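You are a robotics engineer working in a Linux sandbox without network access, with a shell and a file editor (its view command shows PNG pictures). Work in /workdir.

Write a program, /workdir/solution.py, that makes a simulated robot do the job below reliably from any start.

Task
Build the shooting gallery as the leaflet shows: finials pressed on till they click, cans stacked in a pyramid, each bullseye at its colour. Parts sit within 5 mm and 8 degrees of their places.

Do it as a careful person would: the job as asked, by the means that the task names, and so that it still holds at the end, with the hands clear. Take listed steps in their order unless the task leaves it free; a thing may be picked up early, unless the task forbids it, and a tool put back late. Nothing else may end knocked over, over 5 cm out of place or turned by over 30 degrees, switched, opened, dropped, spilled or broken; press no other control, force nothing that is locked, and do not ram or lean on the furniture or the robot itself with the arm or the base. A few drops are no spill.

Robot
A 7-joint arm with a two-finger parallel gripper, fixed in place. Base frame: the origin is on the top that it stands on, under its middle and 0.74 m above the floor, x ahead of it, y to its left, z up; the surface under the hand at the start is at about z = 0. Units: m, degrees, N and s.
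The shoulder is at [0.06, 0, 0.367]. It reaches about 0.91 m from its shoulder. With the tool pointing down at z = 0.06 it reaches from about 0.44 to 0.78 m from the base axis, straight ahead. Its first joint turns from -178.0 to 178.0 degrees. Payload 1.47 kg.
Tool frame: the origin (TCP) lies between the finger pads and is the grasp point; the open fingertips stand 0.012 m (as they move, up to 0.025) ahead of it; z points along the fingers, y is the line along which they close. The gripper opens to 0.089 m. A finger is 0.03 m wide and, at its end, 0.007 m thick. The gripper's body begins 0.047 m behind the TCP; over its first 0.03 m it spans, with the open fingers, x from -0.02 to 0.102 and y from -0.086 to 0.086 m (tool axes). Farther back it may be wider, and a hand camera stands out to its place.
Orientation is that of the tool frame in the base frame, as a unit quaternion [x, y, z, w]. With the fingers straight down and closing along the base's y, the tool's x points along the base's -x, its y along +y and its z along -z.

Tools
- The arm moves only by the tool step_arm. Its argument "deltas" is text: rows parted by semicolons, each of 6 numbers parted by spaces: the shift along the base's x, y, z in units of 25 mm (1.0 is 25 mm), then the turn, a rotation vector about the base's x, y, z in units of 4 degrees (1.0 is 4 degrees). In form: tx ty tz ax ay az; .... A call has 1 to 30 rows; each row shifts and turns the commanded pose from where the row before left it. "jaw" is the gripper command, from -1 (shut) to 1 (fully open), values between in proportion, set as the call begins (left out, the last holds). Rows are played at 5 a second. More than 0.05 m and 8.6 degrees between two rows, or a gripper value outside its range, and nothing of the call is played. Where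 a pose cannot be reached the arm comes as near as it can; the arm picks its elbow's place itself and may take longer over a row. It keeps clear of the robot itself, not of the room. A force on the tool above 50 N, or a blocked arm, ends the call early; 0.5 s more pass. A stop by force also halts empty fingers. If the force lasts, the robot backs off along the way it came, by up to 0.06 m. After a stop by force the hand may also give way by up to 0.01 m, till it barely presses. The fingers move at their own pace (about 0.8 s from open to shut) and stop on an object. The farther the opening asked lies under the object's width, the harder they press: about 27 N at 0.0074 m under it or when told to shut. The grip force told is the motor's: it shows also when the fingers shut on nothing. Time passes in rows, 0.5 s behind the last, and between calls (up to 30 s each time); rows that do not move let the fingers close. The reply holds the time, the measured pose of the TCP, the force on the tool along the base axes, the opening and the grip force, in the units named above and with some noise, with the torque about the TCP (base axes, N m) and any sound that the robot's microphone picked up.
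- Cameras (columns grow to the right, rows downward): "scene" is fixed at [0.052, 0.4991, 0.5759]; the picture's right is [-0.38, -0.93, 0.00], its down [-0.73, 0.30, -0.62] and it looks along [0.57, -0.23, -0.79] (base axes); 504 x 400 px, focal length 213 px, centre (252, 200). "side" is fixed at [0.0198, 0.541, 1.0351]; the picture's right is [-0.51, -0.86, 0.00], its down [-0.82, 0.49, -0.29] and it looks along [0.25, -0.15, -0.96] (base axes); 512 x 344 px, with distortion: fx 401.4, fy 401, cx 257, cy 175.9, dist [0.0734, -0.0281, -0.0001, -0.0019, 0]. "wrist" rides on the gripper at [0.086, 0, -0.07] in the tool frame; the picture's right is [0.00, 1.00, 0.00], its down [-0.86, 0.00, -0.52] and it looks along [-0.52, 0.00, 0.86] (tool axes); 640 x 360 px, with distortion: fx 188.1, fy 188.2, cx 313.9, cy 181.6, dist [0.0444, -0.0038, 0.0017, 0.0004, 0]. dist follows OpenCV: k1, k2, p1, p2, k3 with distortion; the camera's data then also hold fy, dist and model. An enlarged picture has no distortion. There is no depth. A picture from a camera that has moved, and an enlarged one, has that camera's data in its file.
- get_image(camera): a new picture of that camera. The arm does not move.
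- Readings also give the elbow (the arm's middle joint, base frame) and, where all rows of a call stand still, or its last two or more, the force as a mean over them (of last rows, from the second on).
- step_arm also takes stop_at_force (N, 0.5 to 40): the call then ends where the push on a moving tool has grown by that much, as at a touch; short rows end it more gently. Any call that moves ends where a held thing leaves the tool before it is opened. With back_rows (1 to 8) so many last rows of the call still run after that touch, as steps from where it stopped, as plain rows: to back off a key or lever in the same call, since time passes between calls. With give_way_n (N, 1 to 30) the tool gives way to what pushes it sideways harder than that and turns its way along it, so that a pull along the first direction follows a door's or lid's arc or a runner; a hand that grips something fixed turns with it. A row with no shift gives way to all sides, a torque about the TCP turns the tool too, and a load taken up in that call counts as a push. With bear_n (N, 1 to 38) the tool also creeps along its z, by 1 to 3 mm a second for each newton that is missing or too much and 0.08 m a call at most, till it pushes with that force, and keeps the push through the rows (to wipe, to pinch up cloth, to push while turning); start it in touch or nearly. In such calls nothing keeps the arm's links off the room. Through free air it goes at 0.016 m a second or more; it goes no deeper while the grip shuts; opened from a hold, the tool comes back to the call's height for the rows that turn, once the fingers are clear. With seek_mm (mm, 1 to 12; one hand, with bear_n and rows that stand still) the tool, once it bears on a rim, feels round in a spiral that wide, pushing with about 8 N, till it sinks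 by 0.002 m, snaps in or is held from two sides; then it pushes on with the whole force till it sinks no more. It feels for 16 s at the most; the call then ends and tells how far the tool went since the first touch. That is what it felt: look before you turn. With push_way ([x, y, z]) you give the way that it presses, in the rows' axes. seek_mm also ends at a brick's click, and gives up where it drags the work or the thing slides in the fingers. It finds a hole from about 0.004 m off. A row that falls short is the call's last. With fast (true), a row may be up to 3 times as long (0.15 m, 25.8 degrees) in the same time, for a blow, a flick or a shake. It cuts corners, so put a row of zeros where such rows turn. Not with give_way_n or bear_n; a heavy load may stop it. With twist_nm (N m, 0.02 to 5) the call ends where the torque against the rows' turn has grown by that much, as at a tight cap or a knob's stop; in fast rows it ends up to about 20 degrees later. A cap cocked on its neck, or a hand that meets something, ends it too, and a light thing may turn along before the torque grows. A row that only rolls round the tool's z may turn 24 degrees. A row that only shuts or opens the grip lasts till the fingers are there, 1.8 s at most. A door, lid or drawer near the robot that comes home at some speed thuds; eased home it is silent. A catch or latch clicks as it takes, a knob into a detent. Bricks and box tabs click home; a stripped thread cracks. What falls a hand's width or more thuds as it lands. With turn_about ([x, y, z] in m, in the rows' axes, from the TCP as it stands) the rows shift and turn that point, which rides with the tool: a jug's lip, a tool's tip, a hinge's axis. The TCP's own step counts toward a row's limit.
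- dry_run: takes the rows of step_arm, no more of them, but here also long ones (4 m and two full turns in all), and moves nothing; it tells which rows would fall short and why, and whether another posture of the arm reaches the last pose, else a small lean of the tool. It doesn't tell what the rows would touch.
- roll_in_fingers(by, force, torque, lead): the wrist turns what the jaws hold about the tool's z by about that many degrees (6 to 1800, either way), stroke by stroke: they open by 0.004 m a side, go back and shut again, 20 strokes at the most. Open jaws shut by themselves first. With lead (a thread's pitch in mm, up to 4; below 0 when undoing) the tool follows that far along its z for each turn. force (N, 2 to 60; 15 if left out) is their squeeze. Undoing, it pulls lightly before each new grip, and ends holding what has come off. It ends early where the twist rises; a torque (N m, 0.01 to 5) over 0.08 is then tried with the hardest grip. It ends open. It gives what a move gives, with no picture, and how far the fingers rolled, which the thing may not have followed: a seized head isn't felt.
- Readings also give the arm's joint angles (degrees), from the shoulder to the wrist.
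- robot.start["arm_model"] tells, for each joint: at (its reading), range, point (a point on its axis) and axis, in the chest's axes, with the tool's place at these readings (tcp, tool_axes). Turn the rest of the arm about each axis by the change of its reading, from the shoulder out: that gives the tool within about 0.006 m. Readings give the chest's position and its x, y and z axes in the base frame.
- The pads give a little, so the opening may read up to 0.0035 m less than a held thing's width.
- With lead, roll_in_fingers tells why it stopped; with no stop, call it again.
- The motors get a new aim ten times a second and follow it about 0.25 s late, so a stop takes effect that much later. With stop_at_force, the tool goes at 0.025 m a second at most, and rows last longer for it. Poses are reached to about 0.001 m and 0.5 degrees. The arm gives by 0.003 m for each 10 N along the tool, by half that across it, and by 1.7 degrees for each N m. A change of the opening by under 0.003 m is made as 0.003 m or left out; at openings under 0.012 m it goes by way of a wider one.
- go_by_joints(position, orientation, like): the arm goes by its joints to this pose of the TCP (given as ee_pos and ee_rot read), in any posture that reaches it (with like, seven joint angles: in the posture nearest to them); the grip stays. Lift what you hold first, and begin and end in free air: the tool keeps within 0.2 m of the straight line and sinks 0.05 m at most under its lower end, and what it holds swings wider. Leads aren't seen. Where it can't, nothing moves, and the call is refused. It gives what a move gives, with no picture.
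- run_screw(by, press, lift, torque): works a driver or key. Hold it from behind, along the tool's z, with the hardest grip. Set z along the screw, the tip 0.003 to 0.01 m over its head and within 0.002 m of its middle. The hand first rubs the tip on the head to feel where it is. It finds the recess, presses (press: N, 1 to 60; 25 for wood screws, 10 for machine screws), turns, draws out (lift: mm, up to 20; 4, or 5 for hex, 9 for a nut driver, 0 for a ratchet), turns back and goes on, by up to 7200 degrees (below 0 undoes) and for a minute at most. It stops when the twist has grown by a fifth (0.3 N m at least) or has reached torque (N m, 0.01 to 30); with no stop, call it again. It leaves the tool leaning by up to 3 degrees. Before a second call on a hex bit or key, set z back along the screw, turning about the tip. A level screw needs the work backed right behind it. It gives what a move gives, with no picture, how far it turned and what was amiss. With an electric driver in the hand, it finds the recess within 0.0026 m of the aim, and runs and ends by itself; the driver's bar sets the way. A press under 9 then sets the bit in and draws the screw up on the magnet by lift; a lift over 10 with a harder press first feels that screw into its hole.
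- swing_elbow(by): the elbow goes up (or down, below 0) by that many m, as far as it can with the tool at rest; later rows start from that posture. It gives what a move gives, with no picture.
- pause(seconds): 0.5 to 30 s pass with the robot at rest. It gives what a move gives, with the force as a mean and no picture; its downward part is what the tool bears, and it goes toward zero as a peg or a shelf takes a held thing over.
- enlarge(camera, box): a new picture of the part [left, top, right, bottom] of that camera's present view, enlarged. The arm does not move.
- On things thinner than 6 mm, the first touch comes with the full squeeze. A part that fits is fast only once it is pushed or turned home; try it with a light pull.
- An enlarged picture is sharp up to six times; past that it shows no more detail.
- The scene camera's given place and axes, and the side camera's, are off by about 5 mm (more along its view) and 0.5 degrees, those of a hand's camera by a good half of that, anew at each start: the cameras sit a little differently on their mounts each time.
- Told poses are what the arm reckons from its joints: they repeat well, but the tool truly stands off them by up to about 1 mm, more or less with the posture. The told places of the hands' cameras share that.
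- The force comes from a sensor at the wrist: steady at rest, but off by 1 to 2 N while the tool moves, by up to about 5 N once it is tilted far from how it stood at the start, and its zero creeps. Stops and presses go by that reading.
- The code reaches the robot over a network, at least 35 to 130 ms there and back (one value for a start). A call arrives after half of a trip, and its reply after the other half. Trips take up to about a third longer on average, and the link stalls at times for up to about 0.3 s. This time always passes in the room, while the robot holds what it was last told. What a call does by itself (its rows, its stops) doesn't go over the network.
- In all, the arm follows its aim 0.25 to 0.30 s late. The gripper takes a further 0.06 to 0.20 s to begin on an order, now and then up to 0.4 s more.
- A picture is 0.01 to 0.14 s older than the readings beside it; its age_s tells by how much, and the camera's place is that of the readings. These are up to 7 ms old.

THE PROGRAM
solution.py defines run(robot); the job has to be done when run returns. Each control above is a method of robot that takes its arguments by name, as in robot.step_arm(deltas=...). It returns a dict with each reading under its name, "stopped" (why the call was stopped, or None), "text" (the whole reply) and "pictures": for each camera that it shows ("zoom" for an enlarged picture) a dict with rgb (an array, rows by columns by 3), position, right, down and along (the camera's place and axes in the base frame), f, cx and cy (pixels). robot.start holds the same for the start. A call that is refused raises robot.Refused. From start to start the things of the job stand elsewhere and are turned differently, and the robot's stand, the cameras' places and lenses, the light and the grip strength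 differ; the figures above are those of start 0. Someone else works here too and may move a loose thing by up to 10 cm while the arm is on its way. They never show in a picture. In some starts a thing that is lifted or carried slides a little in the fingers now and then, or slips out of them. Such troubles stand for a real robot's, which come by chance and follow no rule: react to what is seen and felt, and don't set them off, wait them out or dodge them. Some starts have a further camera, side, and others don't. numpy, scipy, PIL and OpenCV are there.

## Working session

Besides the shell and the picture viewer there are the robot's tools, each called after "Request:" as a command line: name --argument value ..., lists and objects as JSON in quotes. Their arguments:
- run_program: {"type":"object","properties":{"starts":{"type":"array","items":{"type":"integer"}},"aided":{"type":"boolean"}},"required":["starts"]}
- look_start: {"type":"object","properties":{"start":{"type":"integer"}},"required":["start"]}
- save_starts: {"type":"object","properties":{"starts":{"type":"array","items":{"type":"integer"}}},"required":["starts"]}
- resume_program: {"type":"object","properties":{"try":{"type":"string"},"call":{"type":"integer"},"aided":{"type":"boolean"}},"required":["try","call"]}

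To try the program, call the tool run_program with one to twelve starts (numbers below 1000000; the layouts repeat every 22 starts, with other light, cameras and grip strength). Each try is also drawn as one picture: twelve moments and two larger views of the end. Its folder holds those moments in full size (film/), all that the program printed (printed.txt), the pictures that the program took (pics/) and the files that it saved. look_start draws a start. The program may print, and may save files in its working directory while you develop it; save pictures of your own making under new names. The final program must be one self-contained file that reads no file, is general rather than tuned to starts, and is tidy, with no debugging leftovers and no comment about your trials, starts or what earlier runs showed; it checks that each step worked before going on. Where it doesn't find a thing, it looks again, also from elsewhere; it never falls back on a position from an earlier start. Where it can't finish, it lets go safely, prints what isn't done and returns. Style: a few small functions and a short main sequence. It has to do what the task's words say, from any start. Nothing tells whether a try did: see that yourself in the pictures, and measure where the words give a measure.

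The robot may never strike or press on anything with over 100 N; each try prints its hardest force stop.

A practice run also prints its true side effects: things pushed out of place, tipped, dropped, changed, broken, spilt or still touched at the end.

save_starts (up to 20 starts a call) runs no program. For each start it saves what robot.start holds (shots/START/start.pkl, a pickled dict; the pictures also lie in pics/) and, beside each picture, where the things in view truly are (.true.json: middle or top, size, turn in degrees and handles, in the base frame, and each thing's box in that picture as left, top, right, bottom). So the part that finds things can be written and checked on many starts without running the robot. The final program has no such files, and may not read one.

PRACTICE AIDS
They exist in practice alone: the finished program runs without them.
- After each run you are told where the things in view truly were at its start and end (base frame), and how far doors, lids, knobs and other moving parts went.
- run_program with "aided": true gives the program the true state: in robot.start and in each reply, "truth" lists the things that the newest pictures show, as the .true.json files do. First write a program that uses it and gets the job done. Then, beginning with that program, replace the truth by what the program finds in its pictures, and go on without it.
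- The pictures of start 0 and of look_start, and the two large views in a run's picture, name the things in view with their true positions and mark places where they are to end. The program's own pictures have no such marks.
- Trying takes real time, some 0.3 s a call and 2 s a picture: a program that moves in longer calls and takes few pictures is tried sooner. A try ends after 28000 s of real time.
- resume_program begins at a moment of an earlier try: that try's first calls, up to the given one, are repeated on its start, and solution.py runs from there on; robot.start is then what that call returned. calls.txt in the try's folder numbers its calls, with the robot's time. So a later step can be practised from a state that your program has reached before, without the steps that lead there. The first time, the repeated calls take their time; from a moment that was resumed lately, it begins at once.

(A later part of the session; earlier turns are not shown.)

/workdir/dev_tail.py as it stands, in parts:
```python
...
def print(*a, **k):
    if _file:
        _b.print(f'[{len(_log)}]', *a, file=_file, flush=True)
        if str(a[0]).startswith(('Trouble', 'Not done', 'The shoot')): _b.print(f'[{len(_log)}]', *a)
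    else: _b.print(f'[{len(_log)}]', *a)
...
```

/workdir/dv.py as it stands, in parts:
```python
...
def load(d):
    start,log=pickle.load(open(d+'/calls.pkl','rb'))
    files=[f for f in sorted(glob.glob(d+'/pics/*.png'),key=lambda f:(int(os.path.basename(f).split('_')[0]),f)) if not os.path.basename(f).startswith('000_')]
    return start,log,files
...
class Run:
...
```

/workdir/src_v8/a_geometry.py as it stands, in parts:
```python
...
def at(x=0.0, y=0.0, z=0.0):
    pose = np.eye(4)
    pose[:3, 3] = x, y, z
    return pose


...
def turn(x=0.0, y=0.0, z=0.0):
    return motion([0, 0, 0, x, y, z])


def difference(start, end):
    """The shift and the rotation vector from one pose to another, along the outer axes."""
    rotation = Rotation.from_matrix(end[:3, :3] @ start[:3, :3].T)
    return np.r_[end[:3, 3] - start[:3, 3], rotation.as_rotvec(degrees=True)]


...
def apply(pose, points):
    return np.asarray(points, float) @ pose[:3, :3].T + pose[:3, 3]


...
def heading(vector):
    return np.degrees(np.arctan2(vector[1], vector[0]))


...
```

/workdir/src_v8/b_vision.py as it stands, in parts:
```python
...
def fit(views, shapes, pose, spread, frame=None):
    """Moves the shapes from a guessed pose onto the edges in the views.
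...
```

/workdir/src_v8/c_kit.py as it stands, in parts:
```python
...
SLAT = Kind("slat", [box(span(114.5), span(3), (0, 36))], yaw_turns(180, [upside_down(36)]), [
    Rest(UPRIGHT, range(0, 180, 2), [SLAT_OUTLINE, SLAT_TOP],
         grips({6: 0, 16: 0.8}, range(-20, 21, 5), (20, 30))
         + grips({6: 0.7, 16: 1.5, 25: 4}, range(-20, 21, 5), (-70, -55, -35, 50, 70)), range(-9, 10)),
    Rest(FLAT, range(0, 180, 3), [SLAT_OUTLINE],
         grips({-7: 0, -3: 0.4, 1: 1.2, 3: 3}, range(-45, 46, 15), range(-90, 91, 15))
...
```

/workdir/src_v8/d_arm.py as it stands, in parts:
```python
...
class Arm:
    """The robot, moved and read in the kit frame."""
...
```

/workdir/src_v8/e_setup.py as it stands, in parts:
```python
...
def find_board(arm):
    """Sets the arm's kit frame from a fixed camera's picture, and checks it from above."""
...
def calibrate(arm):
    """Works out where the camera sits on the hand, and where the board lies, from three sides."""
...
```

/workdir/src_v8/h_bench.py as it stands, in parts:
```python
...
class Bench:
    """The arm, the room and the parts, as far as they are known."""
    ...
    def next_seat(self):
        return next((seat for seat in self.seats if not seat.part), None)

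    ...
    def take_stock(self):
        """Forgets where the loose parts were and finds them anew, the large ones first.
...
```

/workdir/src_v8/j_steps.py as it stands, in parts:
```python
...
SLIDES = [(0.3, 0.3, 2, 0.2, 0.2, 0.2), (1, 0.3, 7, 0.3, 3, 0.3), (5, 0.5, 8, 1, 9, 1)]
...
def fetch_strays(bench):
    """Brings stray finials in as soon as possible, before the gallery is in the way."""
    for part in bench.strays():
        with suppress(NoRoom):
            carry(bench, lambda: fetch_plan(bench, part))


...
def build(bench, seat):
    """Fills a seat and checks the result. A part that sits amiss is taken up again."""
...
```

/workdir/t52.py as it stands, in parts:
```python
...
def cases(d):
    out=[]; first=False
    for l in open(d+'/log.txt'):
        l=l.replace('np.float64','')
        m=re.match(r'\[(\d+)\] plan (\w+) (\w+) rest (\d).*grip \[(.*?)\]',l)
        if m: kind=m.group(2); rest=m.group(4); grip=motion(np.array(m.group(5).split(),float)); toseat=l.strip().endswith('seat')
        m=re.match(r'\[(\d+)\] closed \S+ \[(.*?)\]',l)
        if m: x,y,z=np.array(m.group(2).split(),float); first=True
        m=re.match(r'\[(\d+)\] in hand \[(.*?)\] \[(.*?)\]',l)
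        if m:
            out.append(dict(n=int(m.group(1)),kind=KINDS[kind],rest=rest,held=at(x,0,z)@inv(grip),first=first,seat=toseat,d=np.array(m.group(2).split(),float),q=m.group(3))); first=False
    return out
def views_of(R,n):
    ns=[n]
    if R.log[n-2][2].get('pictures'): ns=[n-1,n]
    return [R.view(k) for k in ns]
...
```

```bash
cd /workdir && sed -n 1,306p src/c_kit.py
```

```text
# ---------------------------------------------------------------- the kit

TABLE_TOP, BOARD_TOP, BLOCK_TOP, HOLE_FLOOR, POST_TOP = -11, 18, 36, 3, 128
PAD = 15.5
DOTS = (-90, -30, 30, 90)
MAT, BOARD = box(span(351), (-124, 176), (TABLE_TOP, 0)), box(span(145), span(80), (0, BOARD_TOP))
BLOCK = box(span(54), span(18, -2), (BOARD_TOP, BLOCK_TOP))
TABLE = box(span(1500), span(1500), (-100, TABLE_TOP))
SHEET = at(0, 198, TABLE_TOP) @ turn(x=-27.3)
LEAFLET = [box(span(210), (3, 60), (0, 311)).put(SHEET), box(span(210), (232, 400), (TABLE_TOP, 50))]
LEAFLET_OUTLINE = Shape(apply(SHEET, corners(span(211), [0], [0, 311])), "any")
TUB = box((382, 620), (-31, 280), (TABLE_TOP, 68))
SURROUND, LABEL = box(span(157), span(92), (0, 12)), box(span(53), span(9, -107), span(0.1))
STOPS = [box(span(12), span(92), (0, 12)), box(span(157), span(12), (0, 12)),
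         *(box(span(21, x), span(21, y), (0, 12)) for x in (-136, 136) for y in (-71, 71))]
WALLS = [box(span(1500), (400, 500), (0, 1500)), box((-700, -590), span(1500), (0, 1500))]
GROUND = [TABLE, MAT, BOARD, BLOCK]
ROOM = [*GROUND, *STOPS, TUB, *WALLS]


def dot(x):
    return Shape(ring(7.8, BOARD_TOP, x, -68), "colour")


BOARD_SHAPES = [
    *map(dot, DOTS),
    *(Shape(ring(12.5, BLOCK_TOP, x, -2), "dark") for x in (-29, 0, 29)),
    *(Shape(ring(14.5, BLOCK_TOP, x, -2), "bright") for x in (-29, 0, 29)),
    Shape(corners(span(145), span(80), [BOARD_TOP]), "any")]


def ground(points):
    """The height of the surface under each point."""
    tops = [np.where((np.abs(points[..., :2] - solid.pose[:2, 3]) < solid.half[:2]).all(-1),
                     solid.pose[2, 3] + solid.half[2], TABLE_TOP) for solid in (MAT, BOARD, BLOCK)]
    return np.max(tops, axis=0)


def sunk(points):
    """How far the lowest of the points lies under the surface."""
    return (ground(points) - points[:, 2]).max()


@dataclass(eq=False)
class Rest:
    """A way in which a part stands or lies on a level surface.

    pose:   the part's pose over the origin
    yaws:   the headings at which it is searched for
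    shapes: the outlines that it shows
    grips:  poses of the fingertips over the origin, each with a cost
    rolls:  by how much the jaws may be askew as they close on it
    """
    pose: np.ndarray
    yaws: range
    shapes: list
    grips: list
    rolls: range = range(1)


@dataclass(eq=False)
class Kind:
    """A sort of part.

    turns:  motions that leave it looking the same
    rests:  how it may stand or lie, upright first
    holder: what keeps it upright on the mat at first
    """
    name: str
    solids: list
    turns: list
    rests: list
    holder: list = ()

    def __post_init__(self):
        self.skin = np.concatenate([solid.skin(6) for solid in self.solids])

    def cloud(self, pose):
        return apply(pose, self.skin)

    def rest(self, pose):
        return min(self.rests, key=lambda rest: tilt(pose @ inv(rest.pose)))

    def stance(self, pose):
        """The frame of the surface on which it would rest in this pose."""
        return pose @ inv(self.rest(pose).pose)

    def righted(self, pose):
        """Of the poses that look the same, the one that is nearest to a way of resting."""
        return min((pose @ turned for turned in self.turns), key=lambda same: tilt(self.stance(same)))

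    def alike(self, pose):
        """The poses that look the same and have the same side up."""
        level = self.rest(pose).pose
        return [pose @ turned for turned in self.turns if tilt(level @ turned @ inv(level)) < 1]

    def width(self, grip):
        """How far apart the jaws are when they hold it."""
        x, y, z = coordinates(grip, self.skin)
        return np.ptp(y[(np.abs(x) < PAD) & (z > -1)])

    def ways(self, pose):
        """All the poses in which it could rest at the same place."""
        return [at(*self.stance(pose)[:3, 3]) @ turn(z=yaw) @ rest.pose for rest in self.rests for yaw in rest.yaws]

    def tumbled(self, middle):
        """Poses that are turned in all directions, with the middle of the body at one place."""
        poses = [motion([*middle, *vector]) @ turn(10, 15, 20) @ inv(self.solids[0].pose)
                 for vector in Rotation.create_group("I").as_rotvec(degrees=True)]
        return [self.righted(pose) for pose in poses if sunk(self.cloud(pose)) < 12]


@dataclass(eq=False)
class Part:
    """A part, and other poses that it may have instead."""
    kind: Kind
    colour: str
    pose: np.ndarray
    rivals: list = ()

    @property
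    def solids(self):
        return [solid.put(self.pose) for solid in self.kind.solids]


def grips(heights, leans, offsets=(0,), yaws=(0,)):
    """Hand poses that lean and are shifted toward the camera. Each height of the pads' lowest corner has a cost."""
    return [(turn(z=yaw) @ at(offset, 0, height + PAD * abs(np.sin(np.radians(lean)))) @ turn(y=lean),
             heights[height] + abs(lean) / 40 + abs(offset) / 60)
            for height, lean, offset, yaw in product(heights, leans, offsets, yaws)]


def tipping_grips(height, x, z, leans=range(30, 61, 5)):
    """Hand poses that lean toward +x, so as to tip a part up. The edge of the fingertips passes through (x, z)."""
    return [(at(x + (z - height) / np.tan(np.radians(lean)), 0, height) @ turn(y=lean) @ at(-PAD) @ turn(z=yaw),
             1 + abs(lean - 45) / 40) for lean, yaw in product(leans, (0, 180))]


def pinches(x, z, depths=(3.5, 7), rolls=(0,), yaws=(0,), cost=0.0, leans=range(-60, 61, 10)):
    """Hand poses that have the point (x, z) between the pads, so far from their tips."""
    return [(at(x, 0, z) @ turn(x=roll) @ turn(z=yaw) @ turn(y=lean) @ at(-spot, 0, -depth) @ turn(z=flip),
             cost + abs(lean) / 40 + abs(roll) / 10 + abs(spot) / 15 + 2 - depth / 5)
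            for roll, yaw, lean, spot, depth, flip
            in product(rolls, yaws, leans, (-11, -6, 0, 6, 11), depths, ANY_WAY)]


def copies(options, motions, cost):
    """The same grips, made elsewhere on the part."""
    return [(pose @ tips, own + cost) for pose, (tips, own) in product(motions, options)]


def yaw_turns(step, flips=()):
    return [flip @ turn(z=yaw) for flip in (np.eye(4), *flips) for yaw in range(0, 360, step)]


def upside_down(height):
    return at(z=height) @ turn(x=180)


def lying(radius, middle, roll=0):
    """The pose of a part that lies with its top toward +x."""
    return at(-middle, 0, radius) @ turn(y=90) @ turn(z=roll)


def near_side(points, eye):
    return (points[:, :2] * (eye[:2] - points[:, :2])).sum(1) > 0


def from_below(points, eye):
    return np.full(len(points), eye[2] < -0.25 * norm(eye))


def clear_of_disc(points, eye):
    rays = (eye - points) / norm(eye - points, axis=1)[:, None]
    return (points[:, 2] < 21) & (DISC.distance(points + rays * np.arange(2, 60, 4)[:, None, None]).min(0) > 0.3)


def face_ring(radius, y):
    return apply(at(z=43) @ turn(x=90), ring(radius, -y))


UPRIGHT, ANY_WAY = np.eye(4), (0, 180)

POST_SHAPES = [
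    Shape(np.r_[corners(span(11), span(13), [0]), corners(span(12), span(14), [1, 125])], "any"),
    Shape(corners(span(12), span(14), [125]), "any",
          lambda points, eye: (eye[2] > 130) & ((points[:, 0] < 4) | (np.abs(points[:, 1]) > 7))),
    Shape(np.r_[ring(4.2, 125, -4), ring(4.2, 145, -4), ring(2.2, 149, -4)], "any"),
    Shape(corners([12], span(3.5), [0, 118]), "dark", lambda points, eye: (eye[0] > 30) & (points[:, 2] < 115))]
POST = Kind("post", [box(span(12), span(14), (0, 125)), cylinder(4.2, (125, 149), -4)], [UPRIGHT], [
    Rest(UPRIGHT, range(0, 360, 45), POST_SHAPES, grips({90: 0}, range(-30, 31, 10), yaws=(0, 90, 180, 270))),
    *(Rest(lying(radius, 62, roll), range(0, 360, 6), POST_SHAPES,
           tipping_grips(4, 25, 12) + tipping_grips(4, 5, 12)
           + grips({4: 0.5, 11: 1.4, 17: 2.1}, (-20, 0, 20), range(-50, 51, 20), ANY_WAY), range(-12, 13, 6))
      for radius, roll in ((12, 0), (14, 90), (12, 180), (14, 270)))],
    [box(span(20), span(22), (0, 12))])

SLAT_OUTLINE = Shape(np.r_[corners(span(114.5), span(3), [2, 34]), corners(span(112.5), span(3), [0, 36])], "colour")
SLAT_TOP = Shape(corners(span(113.5), span(3), [36]), "any")
FLAT = at(0, 18, 3) @ turn(x=90)
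SLAT = Kind("slat", [box(span(114.5), span(3), (0, 36))], yaw_turns(180, [upside_down(36)]), [
    Rest(UPRIGHT, range(0, 180, 2), [SLAT_OUTLINE, SLAT_TOP],
         grips({6: 0, 16: 0.8}, range(-20, 21, 5), (20, 30))
         + grips({6: 0.7, 16: 1.5, 25: 4}, range(-20, 21, 5), (-70, -55, -35, 50, 70)), range(-9, 10)),
    Rest(FLAT, range(0, 180, 3), [SLAT_OUTLINE],
         grips({-7: 0, -3: 0.4, 1: 1.2, 3: 3}, range(-45, 46, 15), range(-90, 91, 15))
         + [(FLAT @ tips, cost) for tips, cost in grips({8: 0}, (-15, 0, 15), (0, 25), ANY_WAY)], range(-24, 25, 4))],
    [box(span(6, x), span(11), (0, 12)) for x in (-90, 90)])
ACROSS_POSTS = at(0, 54, POST_TOP) @ FLAT

BEAM = Kind("beam", [box(span(140), span(14), (0, 12))], yaw_turns(180, [upside_down(12)]), [
    Rest(UPRIGHT, range(0, 180, 3),
         [Shape(corners(span(140), span(14), [0, 12]), "colour"),
          *(Shape(ring(6.5, 12, x), "dark") for x in (-124, 124))],
         grips({-4: 0, 2.5: 0.1, 6: 3}, range(-25, 26, 5), (-90, -80, -70, 35, 50, 70, 80, 90)), range(-18, 19, 3))])

LONG = (POST, SLAT, BEAM)

FINIAL_OUTLINE = Shape(np.r_[ring(9.9, 0), ring(10.5, 0.6), ring(10.5, 13), ring(9, 18), ring(4.5, 21)], "any")
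FINIAL_HOLE = Shape(ring(4.1, 0.8), "dark", from_below)
ASKEW = [side * yaw for yaw in (4, 8, 12, 16, 20, 40, 65) for side in (-1, 1)]
FINIAL = Kind("finial", [cylinder(10.5, (0, 18)), cylinder(6, (18, 21))], yaw_turns(10), [
    Rest(UPRIGHT, range(1), [Shape(ring(9, 18), "any", near_side), FINIAL_OUTLINE],
         grips({3: 0}, range(-35, 36, 5), (-6, 0, 6)) + grips({6: 1.5}, range(-20, 21, 10), (-6, 0, 6))),
    Rest(lying(10.5, 10), range(0, 360, 45), [FINIAL_OUTLINE, FINIAL_HOLE],
         tipping_grips(1.5, -4, 10.5) + pinches(-3.5, 10.5, rolls=(0, -10, 10))
         + pinches(0.5, 10.5, (-1.5, 4), yaws=[90], cost=1) + pinches(-1, 10.5, (3.5, 6), yaws=ASKEW, cost=1.5)
         + pinches(-1, 10.5, [1], yaws=range(-20, 21, 2), cost=2.5, leans=(-60, -55, -50, 50, 55, 60))),
    Rest(at(z=11.4) @ turn(y=150) @ at(z=-10.5), range(0, 360, 45), [FINIAL_OUTLINE, FINIAL_HOLE],
         pinches(-2, 15, (5, 9)) + pinches(-1, 13, [7], yaws=(*ASKEW, 90), cost=1.5)),
    Rest(upside_down(21), range(1), [FINIAL_OUTLINE, FINIAL_HOLE], tipping_grips(1.5, 0, 12) + pinches(0, 14))])

CAN_BAND = [Shape(ring(12.5, z), "colour", near_side) for z in (6, 22)]
CAN = Kind("can", [cylinder(12.5, (0, 28))], yaw_turns(10, [upside_down(28)]), [
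    Rest(UPRIGHT, range(1), [Shape(ring(12, 28), "any"), *CAN_BAND], grips({3.5: 0}, range(-40, 41, 5), (-6, 0, 3, 6))),
    Rest(lying(12.5, 14), range(0, 180, 30), [Shape(np.r_[ring(12.5, 0), ring(12.5, 28)], "any"), *CAN_BAND],
         tipping_grips(2, -3, 12.5) + pinches(0, 12.5) + pinches(0, 12.5, (-4, 4), yaws=[90], cost=1))])

DISC = cylinder(20, span(3)).put(at(z=43) @ turn(x=90))
BULLSEYE_SHAPES = [
    Shape(np.r_[face_ring(20, -3), face_ring(20, 3)], "colour", lambda points, _: points[:, 2] > 26),
    Shape(np.r_[corners(span(6.2), span(2.2), [0]), corners(span(7), span(3), [0.8, 24])], "any", clear_of_disc)]
ON_RIM, FLAT_ON_RIM = tipping_grips(1, -2.5, 3.5), grips({1: 0}, [0], yaws=ANY_WAY)
BULLSEYE = Kind("bullseye", [DISC, box(span(7), span(3), (0, 25))], yaw_turns(180), [
    Rest(UPRIGHT, range(0, 180, 15), BULLSEYE_SHAPES, grips({42: 0}, range(-30, 31, 10)), range(-9, 10, 3)),
    Rest(lying(3, 43, 90), range(0, 360, 30), BULLSEYE_SHAPES,
         ON_RIM + copies(ON_RIM, [turn(z=yaw + flip) for yaw in range(-45, 46, 15) for flip in ANY_WAY], 1)
         + copies(FLAT_ON_RIM, [turn(z=yaw) for yaw in range(-30, 31, 15)], 0) + copies(FLAT_ON_RIM, [at(-38)], 0.5)
         + copies(ON_RIM, [at(-33) @ turn(z=flip) for flip in ANY_WAY], 1), range(-20, 21, 5)),
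    Rest(at(z=20) @ turn(y=72) @ at(z=-43), range(0, 360, 15), BULLSEYE_SHAPES,
         tipping_grips(8, 0, 16, range(20, 56, 5)) + pinches(0, 32, (4, 10), cost=1), range(-20, 21, 4))],
    [box(span(15), span(11), (0, 12))])


@dataclass(eq=False)
class Seat:
    """A place for a part.

    depth:  how far it is let down into its guides
    push:   the force that brings it home, in N
    shapes: outlines to aim by
    rounds: how often the work has been taken up at this seat
    """
    kind: Kind
    colour: str
    pose: np.ndarray
    depth: float = 0
    push: float = 3
    shapes: list = ()
    part: Part = None
    rounds: int = 0


def hole(x, y, half_x, half_y, top=BOARD_TOP):
    """The two rims of a chamfered hole."""
    return [Shape(corners(span(half_x + grow, x), span(half_y + grow, y), [top - 1.2 + grow]), "any")
            for grow in (0, 1.2)]


def slot(part):
    """The seat in the holder in which this slat or bullseye stands."""
    x, y = part.pose[:2, 3]
    if part.kind is SLAT:
        return Seat(SLAT, part.colour, at(x, y) @ turn(z=90 * round(heading(part.pose[:, 0]) / 90)), 12, 5)
    return Seat(BULLSEYE, part.colour, at(x, y), 12, 6, hole(x, y, 7.3, 3.3, 12))


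def peg(x):
    foot, shoulder, tip = (ring(radius, POST_TOP + z, x, 54) for radius, z in ((4.2, 12), (4.2, 20), (2.2, 24)))
    return [Shape(np.r_[foot, shoulder, tip], "any"), Shape(tip, "any")]


def building_order(side, dots):
    """The seats in the leaflet's order. The posts and each row of cans begin at this side: 1 is right, -1 left."""
    slats, rows = zip(("green", "teal", "blue"), BOARD_TOP + 36 * np.arange(3)), [(29, 0, -29), (14.5, -14.5), (0,)]
    return [
        *(Seat(POST, "wood", at(x, 54, HOLE_FLOOR) @ turn(z=yaw), BOARD_TOP - HOLE_FLOOR, 10, hole(x, 54, 12.2, 14.2))
          for x, yaw in ((120, 180), (-120, 0))[::side]),
        *(Seat(SLAT, colour, at(0, 54, z), POST_TOP - z, 5) for colour, z in slats),
        Seat(BEAM, "red", at(0, 54, POST_TOP), 24, 6),
        *(Seat(FINIAL, "white", at(x, 54, POST_TOP + 12), 12, 5, peg(x)) for x in (-124, 124)),
        *(Seat(CAN, "orange", at(side * x, -2, BLOCK_TOP + 28 * row)) for row, xs in enumerate(rows) for x in xs),
        *(Seat(BULLSEYE, colour, at(x, -52, HOLE_FLOOR), BOARD_TOP - HOLE_FLOOR, 6, [*hole(x, -52, 7.3, 3.3), dot(x)])
          for colour, x in zip(dots, DOTS))]
```

```bash
cd /workdir && cat > x/res2.py <<'EOF'
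def run(robot):
    robot.start = dict(robot.start, pictures=robot.get_image(camera="wrist")["pictures"])
    arm = Arm(robot)
    board_view = find_board(arm)
    calibrate(arm)
    bench = Bench(arm, board_view)
    Bench.next_seat = lambda self: next((seat for seat in self.seats[:4] if not seat.part), None)
    bench.seats[0].rounds = 1
    try:
        bench.take_stock()
        while bench.next_seat():
            fetch_strays(bench)
            build(bench, bench.next_seat())
    except Trouble as trouble:
        print('Trouble', trouble)
EOF
grep -n "robot.start\|\.start\[" src/*.py; sed -n 1,45p src/e_setup.py; python3 build.py x/res2.py
```

```text
src/d_arm.py:44:        self.robot, self.reading, self.kit = robot, robot.start, np.eye(4)
src/d_arm.py:45:        self.lens = robot.start["pictures"]["wrist"]
src/e_setup.py:51:        if name not in arm.robot.start["pictures"]:
# ---------------------------------------------------------------- finding the board and calibrating the camera

def correlate(layer, points, weights, step):
    """For each cell of a level grid, the weighted sum of the layer at these offsets."""
    cells = np.rint(points[:, :2] / step).astype(int)
    reach = np.abs(cells).max()
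    kernel = np.zeros((2 * reach + 1, 2 * reach + 1), np.float32)
    np.add.at(kernel, (cells[:, 1] + reach, cells[:, 0] + reach), weights)
    return cv2.filter2D(layer.astype(np.float32), -1, kernel, borderType=cv2.BORDER_CONSTANT)


def board_guesses(view, reach, yaws):
    """Poses at which the view shows a wooden board on a blue mat, the likeliest first."""
    step = reach / 150
    grid = level_grid(span(reach), span(reach), 18, step)
    yellowness, seen = hues(view.sample(view.project(grid)))[..., 1], view.sees(grid)
    woodiness = seen * np.tanh(5 * (yellowness - np.percentile(yellowness[seen], [1, 97]).mean()))
    points = level_grid(span(380), (-155, 175), 0, step).reshape(-1, 3)
    mat, board, block = (box(xs, ys, span(1)).distance(points) < 0 for xs, ys in (
        (span(350), (-122, 175)), (span(148), span(83)), (span(54), span(18))))
    areas = [(0.3, ~mat), (0.7, board & ~block), (-0.8, mat & ~board), (-0.2, block)]
    weights = sum(weight * area / area.sum() for weight, area in areas)
    guesses = []
    for yaw in yaws:
        score = correlate(woodiness, apply(turn(z=yaw), points), weights, step)
        x, y, _ = grid.reshape(-1, 3)[score.argmax()]
        guesses.append((score.max(), at(x, y, 11) @ turn(z=yaw)))
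    return [pose for _, pose in sorted(guesses, key=lambda guess: -guess[0])]


def viewpoint(arm, x, y, height, yaws, lean=0):
    """A hand pose from which the camera, at this height, looks down on the place.

    The first of the headings is preferred, unless the arm would then have to keep far off.
    """
    solids, options = ROOM + LEAFLET + [solid.put(inv(arm.kit)) for solid in STAND], []
    for yaw in yaws:
        wanted = at(x, y, height) @ turn(z=yaw) @ at(height * np.tan(np.radians(13 + lean / 2))) @ turn(y=lean)
        hand = arm.within_reach(wanted @ at(*-MOUNT[:3, 3]), 25)
        points, radii = hand_cloud(round(WIDEST))
        awkward = abs(arm.swing(hand)) > 150 or clearance(apply(hand, points), solids, radii) < 20
        options.append((1000 * awkward + 80 * (yaw != yaws[0]) + norm(apply(hand, MOUNT[:3, 3]) - wanted[:3, 3]), hand))
    return min(options, key=lambda option: option[0])[1]


1982 lines
```

```bash
cd /workdir && sed -n 46,75p src/e_setup.py; python3 - <<'EOF'
s=open('x/res2.py').read()
s=s.replace('robot.start = dict(robot.start, pictures=robot.get_image(camera="wrist")["pictures"])','robot.start = dict(robot.start, pictures={c: robot.get_image(camera=c)["pictures"][c] for c in ("wrist", "scene", "side")})')
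open('x/res2.py','w').write(s)
EOF
python3 build.py x/res2.py
```

```text
def find_board(arm):
    """Sets the arm's kit frame from a fixed camera's picture, and checks it from above."""
    arm.move(at(z=max(340 - arm.hand[2, 3], 0)) @ arm.hand, jaw=1)
    arm.untwist()
    for name in ("scene", "side", "wrist"):
        if name not in arm.robot.start["pictures"]:
            continue
        picture = arm.robot.get_image(camera=name)["pictures"][name]
        arm.kit = board_guesses(View(picture, told_camera(picture)), 900, range(-180, 180, 3))[0]
        arm.move(viewpoint(arm, 0, 0, 365, [arm.outward(np.eye(4))]), 40)
        arm.raise_elbow()
        view = arm.look()
        guess = board_guesses(view, 450, np.r_[-6:7:2, 174:187:2])[0] @ at(z=-11)
        pose, quality = fit([view], BOARD_SHAPES, guess, [5, 5, 8, 0, 0, 2])
        print('board', name, difference(np.eye(4), guess), difference(np.eye(4), pose), quality)  # dev
        if quality > 0.6:
            arm.kit = arm.kit @ pose
            return View(view.picture, inv(pose) @ view.camera)
    raise Trouble("the base board was not found")


def sightings(view, shapes, pose):
    """Points of the shapes, the pixels at which their edges are seen, and the edges' normals."""
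    pose, _ = fit([view], shapes, pose, [4, 4, 4, 0.4, 0.4, 0.6])
    found = []
    for mark in gather([view], shapes, pose, 0.8):
        shift, distinct = nearest_edges(mark)
        found.append([a[distinct] for a in (mark.points, mark.pixels + shift[:, None] * mark.normals, mark.normals)])
    return [view, *map(np.concatenate, zip(*found))]

1982 lines
```

Request:
resume_program --try "041_start159" --call 1

```text
start 159: the program ran to its end; ended at 463 s after 231 calls; force stops 0; side effects: gal slat teal is still touched; picture: runs/042_start159/film.png
truly, at the start (base frame, m): grooved post middle [0.366, 0.232, 0.086], turned -45.0 degrees; grooved post middle [0.663, -0.065, 0.086], turned 135.0 degrees; green back slat middle [0.506, 0.074, 0.029], turned -45.0 degrees; teal back slat middle [0.2, 0.243, 0.029], turned 45.0 degrees; blue back slat middle [0.534, 0.103, 0.029], turned -45.0 degrees; red roof beam middle [0.674, -0.231, 0.017], turned 45.0 degrees; yellow bullseye middle [0.179, 0.136, 0.043], turned -45.0 degrees; red bullseye middle [0.301, 0.156, 0.043], turned -45.0 degrees; blue bullseye middle [0.25, 0.207, 0.043], turned -45.0 degrees; green bullseye middle [0.23, 0.086, 0.043], turned -45.0 degrees; orange toy can middle [0.605, -0.113, 0.025], turned -45.0 degrees; orange toy can middle [0.68, -0.163, 0.025], turned -4.0 degrees; orange toy can middle [0.556, -0.163, 0.025], turned -45.0 degrees; orange toy can middle [0.618, -0.209, 0.025], turned 122.0 degrees; orange toy can middle [0.506, -0.212, 0.025], turned -45.0 degrees; orange toy can middle [0.553, -0.259, 0.025], turned -45.0 degrees
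truly, at the end (base frame, m): grooved post middle [0.373, 0.111, 0.089], turned -45.0 degrees; grooved post middle [0.542, -0.059, 0.089], turned 135.0 degrees; green back slat middle [0.458, 0.026, 0.047], turned -45.0 degrees; teal back slat middle [0.181, 0.222, 0.084], turned 45.0 degrees; blue back slat middle [0.534, 0.103, 0.029], turned -45.0 degrees; red roof beam middle [0.674, -0.231, 0.017], turned 45.0 degrees; yellow bullseye middle [0.179, 0.136, 0.043], turned -45.0 degrees; red bullseye middle [0.301, 0.156, 0.043], turned -45.0 degrees; blue bullseye middle [0.25, 0.207, 0.043], turned -45.0 degrees; green bullseye middle [0.23, 0.086, 0.043], turned -45.0 degrees; orange toy can middle [0.605, -0.113, 0.025], turned -45.0 degrees; orange toy can middle [0.68, -0.163, 0.025], turned -4.0 degrees; orange toy can middle [0.556, -0.163, 0.025], turned -45.0 degrees; orange toy can middle [0.618, -0.209, 0.025], turned 122.0 degrees; orange toy can middle [0.506, -0.212, 0.025], turned -45.0 degrees; orange toy can middle [0.553, -0.259, 0.025], turned -45.0 degrees
[231] Trouble it has turned in the fingers
calls 231 pictures 64 real s 322
```

```bash
cd /workdir && cp final_b.py solution.py; awk -F'[][]' '$2>=150' runs/042_start159/log.txt | grep -v "elbow" | sed 's/np.float64//g' | cut -c1-210; cat mo.py | head -20
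```

```text
[150] sight post [ 0.09 -0.37  0.16  0.    0.    0.04] 0.92 [0.74] 0
[154] closed 28.0 [-0.09  0.04 -0.06] [-0.1, 0.3, 0.6] [-0.02, -0.01, -0.02] 28.3
[155] lifted 28.0 [-0.2, 0.1, -0.7] [0.0, -0.03, -0.02]
[155] travel 0 0 1.0 5.7 [120.09  54.   137.89]
[159] in hand [-0.52  0.41 -0.51  0.24  0.12  0.01] [0.71, 0.72, 0.72]
[159] site [ 0.31 -0.36 -0.02] 0.67
[163] lined up [-0.84 -1.04  0.17 -0.42  0.22 -0.29]
[164] lowered [ 0.88  0.66 -0.13  0.08 -0.07  0.22] [0.0, 0.3, 1.0] [-0.05, -0.01, -0.02] 28.0
[166] travel 0 0 1.0 16.6 [ 59.66 -95.49 250.25]
[170] sight post [-0.43  0.3  -0.65  0.03 -0.03 -0.31] 0.78 [0.69] 0
[170] RESULT post wood [-0.12 -0.06 -0.68  0.03 -0.03 -0.31]
[170] plan slat green rest 0 cost 0.9 grip [ 20.1   0.    8.2   0.  -10.    0. ] pick [ 20. 122.   8.] yaw 0 tilt 10 roll 0 217 seat
[171] travel 0 0 1.0 11.1 [ 20.25 122.14  47.36]
[177] sight slat [-0.06  0.13  0.04 -0.   -0.    0.13] 0.91 [] 0
[184] closed 6.0 [-0.06  0.38  0.46] [0.0, 0.4, 0.3] [-0.07, 0.0, -0.03] 27.0
[185] lifted 6.0 [-0.3, 0.4, -0.3] [-0.07, -0.05, -0.03]
[185] travel 0 0 1.0 6.4 [ 20.23  54.   226.  ]
[189] in hand [ 0.19  0.01  0.42 -0.   -0.05  0.01] [0.87, 0.88, 0.89]
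[191] lined up [ 0.12  0.37  0.07 -0.02 -0.23  0.05]
[192] lowered [ 0.12  0.37 -0.43 -0.02 -0.23  0.05] [-0.4, 0.3, 0.9] [-0.08, -0.06, -0.02] 6.0
[194] travel 0 0 1.0 9.8 [ 59.66 -95.49 250.25]
[200] sight slat [ 0.    0.23  0.73  2.34 -0.05  0.03] 1.0 [] 0
[200] RESULT slat green [ 0.    0.23  0.73  2.34 -0.05  0.03]
[200] plan slat teal rest 0 cost 1.3 grip [20.   0.   6.8  0.  -5.   0. ] pick [-335.   45.    7.] yaw 90 tilt 5 roll 0 62 seat
[201] travel 0 0 1.0 12.2 [-334.9    45.16   48.15]
[207] sight slat [-0.18  1.44  0.07  0.    0.    0.06] 0.87 [] 0
[214] closed 6.0 [-0.36  0.12  0.33] [-0.6, 0.2, 0.4] [-0.05, -0.07, -0.03] 26.8
[215] lifted 6.0 [-0.3, 0.4, -0.4] [-0.05, -0.05, -0.02]
[215] travel 0/55 0 0.99 2.4 [ 20.43  54.   225.1 ]
[219] in hand [  0.     0.   -14.67  -0.02  -0.23   0.07] [0.62, 0.72, 0.72]
[223] lined up [-0.02  0.29 -0.06 -0.17 -0.25 -0.02]
[224] lowered [-0.51  0.87 26.08  0.26  0.18  0.15] [-0.1, 0.4, 1.0] [-0.02, -0.02, -0.03] 6.0
[227] in hand [-5.55  0.02  7.01 -0.02 19.86 -0.05] [0.45, 0.63, 0.72]
[227] travel 0 0 1.0 7.4 [-335.1    46.59  102.62]
[231] Trouble it has turned in the fingers
import cv2,sys,numpy as np,glob
# mo.py cols scale run:n,n,n ...
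cols,sc=int(sys.argv[1]),float(sys.argv[2]); ims=[]
for a in sys.argv[3:]:
    r,ns=a.split(':')
    for n in ns.split(','):
        im=cv2.imread('runs/%s/o%04d.jpg'%(r,int(n)))
        if im is None: print('no',r,n); continue
        im=cv2.resize(im,(int(640*sc),int(360*sc)),interpolation=cv2.INTER_AREA); cv2.putText(im,r[4:]+' '+n,(5,16),0,0.5,(255,0,255),1); ims.append(im)
while len(ims)%cols: ims.append(ims[0]*0)
cv2.imwrite('v/a.png',np.vstack([np.hstack(ims[i:i+cols]) for i in range(0,len(ims),cols)]))
```

```bash
cd /workdir && python3 mo.py 2 1 042_start159:188,189,218,219,226,227
```

```text
(no output)
```

View /workdir/v/a.png

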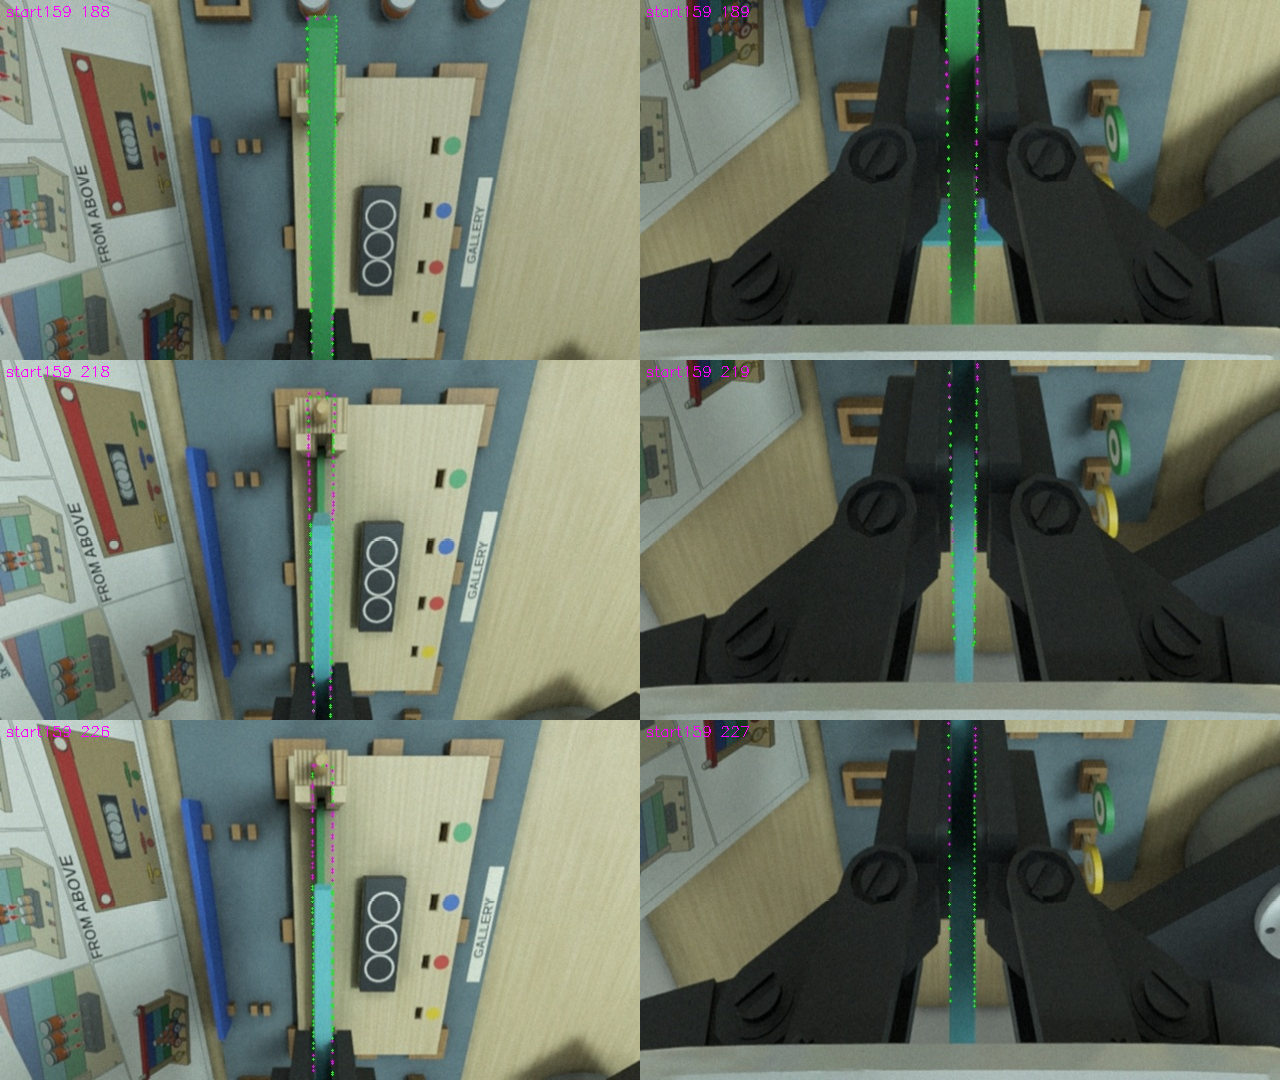

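```bash
cd /workdir && python3 - <<'EOF'
import pickle,numpy as np
st,log=pickle.load(open('runs/042_start159/calls.pkl','rb'))
for n in list(range(213,232)):
    name,kw,r=log[n-1]
    print(n,name,r.get('t'),r.get('ee_pos'),r.get('wrist_force'),r.get('torque'),r.get('opening'),r.get('stopped'),len(kw.get('deltas','').split(';')))
EOF
sed -n '/def travel/,/def look/p' src/h_bench.py | head -80; ls -d runs/*/calls.pkl | wc -l
```

```text
213 step_arm 427.9 [0.2138, 0.2561, 0.0429] [-0.4, 0.3, 0.1] [-0.05, -0.06, -0.02] 0.018 None 2
214 step_arm 429.5 [0.2138, 0.2561, 0.0429] [-0.6, 0.2, 0.4] [-0.05, -0.07, -0.03] 0.006 None 3
215 step_arm 431.1 [0.2132, 0.2552, 0.0611] [-0.3, 0.4, -0.4] [-0.05, -0.05, -0.02] 0.006 None 5
216 step_arm 437.0 [0.4704, 0.0133, 0.2617] [-0.5, 0.6, -0.4] [-0.09, -0.08, -0.02] 0.006 None 25
217 step_arm 438.2 [0.4704, 0.0131, 0.2616] [-0.4, 0.7, -0.1] [-0.11, -0.06, -0.02] 0.006 None 3
218 enlarge None None None None None None 1
219 enlarge None None None None None None 1
220 step_arm 442.3 [0.4697, 0.0138, 0.1916] [-0.2, 0.3, 2.4] [0.19, 0.17, -0.03] 0.006 None 9
221 step_arm 443.4 [0.4712, 0.0132, 0.1913] [-0.1, 0.5, 2.5] [0.15, 0.23, -0.04] 0.006 None 2
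222 step_arm 444.4 [0.4714, 0.0124, 0.1912] [0.1, 0.5, 1.8] [0.1, 0.15, -0.06] 0.006 None 2
223 step_arm 445.4 [0.4708, 0.0137, 0.1913] [-0.2, 0.3, 1.3] [0.07, 0.1, -0.02] 0.006 None 2
224 step_arm 448.6 [0.4709, 0.014, 0.1373] [-0.1, 0.4, 1.0] [-0.02, -0.02, -0.03] 0.006 stopped in row 13: the force on the tool changed by as much as was asked; the commanded pose now lies on the row's line, as far along as the tool got 19
225 step_arm 452.2 [0.4698, 0.0125, 0.2757] [-0.2, 0.5, -0.2] [-0.08, -0.04, -0.02] 0.006 None 15
226 enlarge None None None None None None 1
227 enlarge None None None None None None 1
228 step_arm 456.9 [0.2138, 0.2561, 0.2757] [-0.5, 0.2, -0.2] [-0.02, -0.09, -0.02] 0.006 None 18
229 go_by_joints 458.0 [0.214, 0.256, 0.2758] [-0.5, 0.2, 0.0] [-0.02, -0.07, -0.02] 0.006 None 1
230 step_arm 460.0 [0.2131, 0.2557, 0.1388] [-0.3, 0.3, -0.1] [-0.03, -0.06, -0.04] 0.006 None 7
231 step_arm 463.2 [0.2141, 0.2559, 0.0846] [0.8, 0.3, 0.7] [-0.07, -0.07, 0.04] 0.006 stopped in row 13: the force on the tool changed by as much as was asked; the commanded pose now lies on the row's line, as far along as the tool got 21
    def travel(self, end, opening=None, load=None):
        """Brings the hand to a pose, either with this opening or with a load: a part and its pose in the hand.

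        A wrist that has flipped over is first turned back, high up in free air.
        """
        arm = self.arm
        if opening and opening < arm.opening - 2:
            arm.open_to(opening)
        if abs(arm.reading["joint angles"][4]) > 100:
            self.go(at(*arm.shoulder[:2], 330) @ turn(z=arm.outward(np.eye(4))) @ at(380), load)
            arm.untwist()
        self.go(end, load)
        if opening and opening > arm.opening + 2:
            arm.open_to(opening)

    def look(self, points, without=None):
183
```

```bash
cd /workdir && cat > t60.py <<'EOF'
from t52 import *
import sys
def work(d):
    out=[]
    try: R=Run(d)
    except Exception as e: return out
    for c in cases(d):
        if c['kind'] is not SLAT or not c['first'] or not c['seat']: continue
        try: views=views_of(R,c['n'])
        except Exception as e: continue
        hand=views[0].hand; held=c['held']; shapes=c['kind'].rests[0].shapes
        pivot=at(*apply(hand,[0,0,8]))@turn(z=heading(hand[:,1])-90)
        res=[]
        for sp in SLIDES:
            p,q=fit(views,shapes,hand@held,sp,pivot); res.append((p,q))
        for a in (-30,-15,15,30):
            p,q=fit(views,shapes,pivot@turn(y=a)@inv(pivot)@hand@held,SLIDES[-1],pivot); res.append((p,q))
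        out.append((d,c['n'],hand,held,res))
        print(d[5:],c['n'],' '.join('%5.1f:%.2f'%(difference(pivot,p@inv(hand@held)@pivot)[3:]@pivot[:3,1],q) for p,q in res),flush=True)
    return out
if __name__=='__main__':
    ds=sorted(os.path.dirname(f) for p in sys.argv[2:] for f in glob.glob('runs/%s*/calls.pkl'%p))
    pickle.dump(sum(map(work,ds),[]),open(sys.argv[1],'wb'))
EOF
(OMP_NUM_THREADS=1 timeout 200 python3 t60.py cache/p1.pkl 042 039 036 > v/p1.txt 2>&1 &) ; OMP_NUM_THREADS=1 timeout 200 python3 t60.py cache/p2.pkl 038 033 > v/p2.txt 2>&1; sleep 5; cat v/p1.txt v/p2.txt
```

```text
036_start141 132  -0.0:0.75  -0.5:0.76  -5.7:0.86  -6.8:0.86  -6.0:0.83  -5.4:0.87   0.6:0.74
036_start141 164  -0.0:0.79  -2.1:0.79  -2.4:0.76  -6.0:0.77  -2.8:0.75  -0.6:0.79   0.2:0.81
036_start141 192   0.0:0.54   1.1:0.47 -10.6:0.64 -20.6:0.80 -19.2:0.76   5.0:0.64   5.8:0.59
036_start141 297  -0.0:0.85  -1.1:0.85  -2.1:0.84  -2.7:0.83  -4.4:0.88  -1.2:0.85  -0.8:0.84
036_start143 427   0.0:0.77  -0.7:0.80  -0.4:0.83  -1.9:0.81  -0.7:0.85   1.3:0.82   1.5:0.80
036_start143 458   0.0:0.66  -0.2:0.66  -2.9:0.74 -10.9:0.70 -10.4:0.70  -1.6:0.71   2.4:0.66
036_start143 489  -0.1:0.78  -0.2:0.67   0.5:0.73  -6.9:0.68  -7.5:0.71   1.0:0.76   1.9:0.82
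039_start0 134  -0.1:0.72  -5.7:0.90  -6.0:0.89  -6.3:0.89  -6.2:0.90  -5.9:0.88  -5.6:0.89
039_start0 167  -0.0:0.55 -10.8:0.91 -13.0:0.92 -13.3:0.90 -13.1:0.91 -12.7:0.92 -12.9:0.89
039_start0 205  -0.1:0.35  -7.6:0.49 -20.2:0.88 -37.7:0.54 -21.4:0.91 -18.0:0.78  19.5:0.30
039_start0 274  -0.0:0.93  -0.0:0.93  -0.0:0.93 -37.4:0.62  -0.0:0.91   0.1:0.93   0.3:0.91
039_start2 139  -0.1:0.90  -5.7:0.90  -6.4:0.87  -7.3:0.90  -7.1:0.89  -6.2:0.89  -5.9:0.88
039_start2 171  -0.0:0.22 -10.7:0.57 -20.2:0.89 -20.9:0.92 -20.5:0.91 -20.2:0.90 -18.6:0.77
039_start2 245  -0.0:0.89  -0.6:0.88  -0.8:0.88  -1.3:0.87  -1.0:0.88  -0.4:0.87   0.0:0.88
039_start2 277  -0.0:0.37 -10.6:0.73 -15.9:0.95 -15.7:0.85 -15.1:0.86 -15.3:0.93 -14.9:0.83
039_start5 409  -0.1:0.72  -6.9:0.86 -10.8:0.87 -11.3:0.84 -11.2:0.83  -8.7:0.83  -8.5:0.83
039_start5 447  -0.0:0.48 -10.5:0.63 -20.4:0.81 -20.5:0.85 -20.5:0.84 -20.5:0.84  28.8:0.43
039_start5 578  -0.0:0.77  -3.1:0.78  -3.8:0.78  -4.4:0.80  -3.9:0.81  -3.0:0.77  -3.3:0.79
039_start5 613  -0.0:0.47 -10.2:0.81 -13.5:0.86 -13.3:0.89 -13.3:0.89 -12.6:0.86  26.9:0.55
039_start8 132  -0.0:0.60 -14.7:0.86 -16.4:0.92 -16.7:0.91 -16.7:0.90 -16.3:0.91  25.2:0.55
039_start8 241  -0.1:0.81  -2.2:0.83  -2.5:0.81  -3.1:0.85  -2.8:0.84  -2.1:0.81  -1.8:0.82
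039_start8 279  -0.1:0.77  -5.1:0.84  -6.3:0.86 -30.0:0.00  -7.1:0.86  -6.0:0.83  -5.5:0.84
039_start8 314  -0.1:0.68  -5.5:0.89  -5.8:0.89  -6.0:0.88  -5.8:0.90  -5.6:0.88  -5.5:0.89
033_start127 129   0.0:0.85   0.8:0.87   1.0:0.87   0.3:0.87   0.8:0.87   1.1:0.87   1.2:0.86
033_start127 159  -0.0:0.87  -0.2:0.86  -0.2:0.85  -0.7:0.85  -0.4:0.86   0.1:0.88   0.3:0.86
033_start127 187   0.0:0.92  -0.0:0.92  -0.1:0.92  -0.5:0.92  -0.2:0.93   0.1:0.91   0.0:0.90
033_start128 134   0.0:0.90   0.2:0.90   0.1:0.90  -0.2:0.90  -0.3:0.89   0.3:0.90   0.6:0.89
033_start128 164   0.0:0.86   0.1:0.86   0.1:0.86  -0.4:0.87  -0.1:0.85   0.3:0.86   0.6:0.84
033_start128 196  -0.0:0.92  -0.5:0.92  -0.6:0.92  -1.3:0.89  -0.8:0.90  -0.5:0.92  -0.4:0.91
033_start129 138   0.0:0.81   1.4:0.79   1.6:0.80  -3.1:0.80   0.3:0.81   1.2:0.80   1.8:0.80
033_start129 167  -0.0:0.84  -0.3:0.85  -0.4:0.85  -4.0:0.81  -0.5:0.84  -0.2:0.84  -0.1:0.84
033_start129 197  -0.0:0.88  -0.7:0.88  -0.8:0.89  -1.3:0.88  -1.1:0.90  -0.7:0.85  -0.6:0.88
033_start130 122   0.0:0.87   0.6:0.85   0.6:0.85   0.0:0.84   0.5:0.86   0.7:0.87   0.9:0.86
033_start130 153  -0.0:0.83  -0.5:0.83  -0.6:0.83  -1.1:0.81  -0.8:0.79  -0.5:0.82  -0.2:0.83
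033_start130 181   0.0:0.89   0.0:0.91   0.0:0.91 -30.4:0.67  -0.2:0.92   0.1:0.92   0.1:0.92
033_start131 171   0.1:0.92   1.3:0.92   1.2:0.92   0.9:0.92   1.1:0.91   1.4:0.91   1.6:0.92
033_start131 200   0.0:0.89   0.5:0.90   0.5:0.89 -30.0:0.00   0.4:0.89   0.8:0.90   1.0:0.90
033_start131 229   0.0:0.94   0.1:0.94   0.1:0.94  -0.4:0.90  -0.0:0.93   0.2:0.93   0.4:0.94
033_start132 126   0.0:0.87   0.7:0.86   0.8:0.87   0.2:0.86   0.4:0.87   0.8:0.86   1.1:0.86
033_start132 159   0.1:0.88   4.4:0.85   5.2:0.88 -30.0:0.00   4.9:0.87   5.6:0.86   5.8:0.85
033_start132 188  -0.0:0.90  -0.6:0.90  -0.7:0.90  -1.3:0.88  -0.8:0.92  -0.6:0.90  -0.5:0.91
033_start133 135  -0.0:0.92  -0.4:0.92  -0.6:0.92  -1.3:0.92  -0.8:0.93  -0.1:0.92   0.2:0.93
033_start133 165  -0.0:0.87  -1.9:0.88  -2.1:0.87  -3.2:0.88  -2.7:0.85  -2.1:0.86  -1.5:0.85
033_start133 193   0.0:0.92   0.3:0.92   0.3:0.92  -5.8:0.80   0.0:0.91   0.4:0.92   0.6:0.93
033_start134 129   0.0:0.91   0.4:0.90   0.5:0.92  -0.3:0.90   0.2:0.89   0.6:0.91   0.9:0.91
033_start134 159   0.0:0.89   0.3:0.89   0.3:0.89  -0.1:0.89   0.2:0.89   0.6:0.90   0.9:0.87
033_start134 191  -0.0:0.39  -6.8:0.47 -15.4:0.75 -22.2:0.89 -16.9:0.77  -7.8:0.50  -0.9:0.45
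038_start10 130   0.0:0.90  -0.2:0.90  -0.3:0.89  -0.7:0.91  -0.4:0.89  -0.2:0.89  -0.0:0.89
038_start10 160   0.0:0.87   0.6:0.87   0.6:0.87   0.2:0.86   0.4:0.86   0.8:0.85   1.0:0.88
038_start10 314  -0.3:0.97  -0.9:0.95  -0.9:0.96 -35.1:0.54  -1.0:0.97  -0.7:0.97  -0.9:0.97
038_start13 158   0.0:0.92   0.1:0.91   0.1:0.93  -0.4:0.90  -0.0:0.92   0.1:0.91   0.3:0.91
038_start13 189   0.0:0.92   0.3:0.90   0.3:0.90  -0.2:0.91   0.0:0.91   0.5:0.90   0.7:0.90
038_start13 219  -0.0:0.95  -0.3:0.95  -0.5:0.96  -3.6:0.81  -0.6:0.94  -0.4:0.96  -0.2:0.95
038_start134 132   0.0:0.90   0.6:0.89   0.8:0.90   0.1:0.89   0.4:0.89   1.0:0.90   1.1:0.87
038_start134 165  -0.0:0.91  -0.3:0.91  -0.3:0.89  -0.6:0.88  -0.4:0.89  -0.0:0.91   0.1:0.89
038_start134 194   0.0:0.92   0.0:0.91  -0.1:0.92  -0.9:0.89  -0.3:0.91   0.0:0.89   0.2:0.90
038_start141 138  -0.0:0.76  -1.2:0.77  -1.9:0.77  -4.5:0.84  -5.4:0.86  -0.7:0.74   1.7:0.76
038_start141 166  -0.0:0.77  -2.0:0.76  -2.6:0.76  -3.7:0.74  -3.6:0.75  -2.3:0.74  -0.6:0.77
038_start141 195  -0.0:0.85  -0.3:0.84  -0.5:0.83  -3.8:0.89  -0.6:0.85   0.2:0.85   0.4:0.85
038_start30 131  -0.0:0.86  -2.3:0.88  -3.4:0.89  -4.3:0.89  -4.0:0.88  -2.7:0.86  -1.4:0.85
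038_start30 160   0.1:0.88   2.7:0.85   3.2:0.86   2.4:0.85   2.9:0.85   3.7:0.86   4.1:0.85
038_start30 192  -0.0:0.88  -0.1:0.88  -0.1:0.89  -1.6:0.92  -0.2:0.89   0.1:0.88   0.6:0.87
038_start7 135   0.0:0.84   0.7:0.84   0.8:0.84  -0.2:0.82  -0.1:0.83   0.9:0.86   1.4:0.85
038_start7 165   0.1:0.89   4.0:0.89   4.6:0.88 -30.0:0.00   4.2:0.88   4.9:0.88   5.3:0.87
038_start7 1032   0.1:0.94   1.3:0.91   1.3:0.92   1.1:0.92   1.2:0.91   1.6:0.91   1.7:0.91
038_start7 1062   0.0:0.89  -0.2:0.89  -0.1:0.89  -0.9:0.89  -0.4:0.90  -0.1:0.91   0.2:0.90
```

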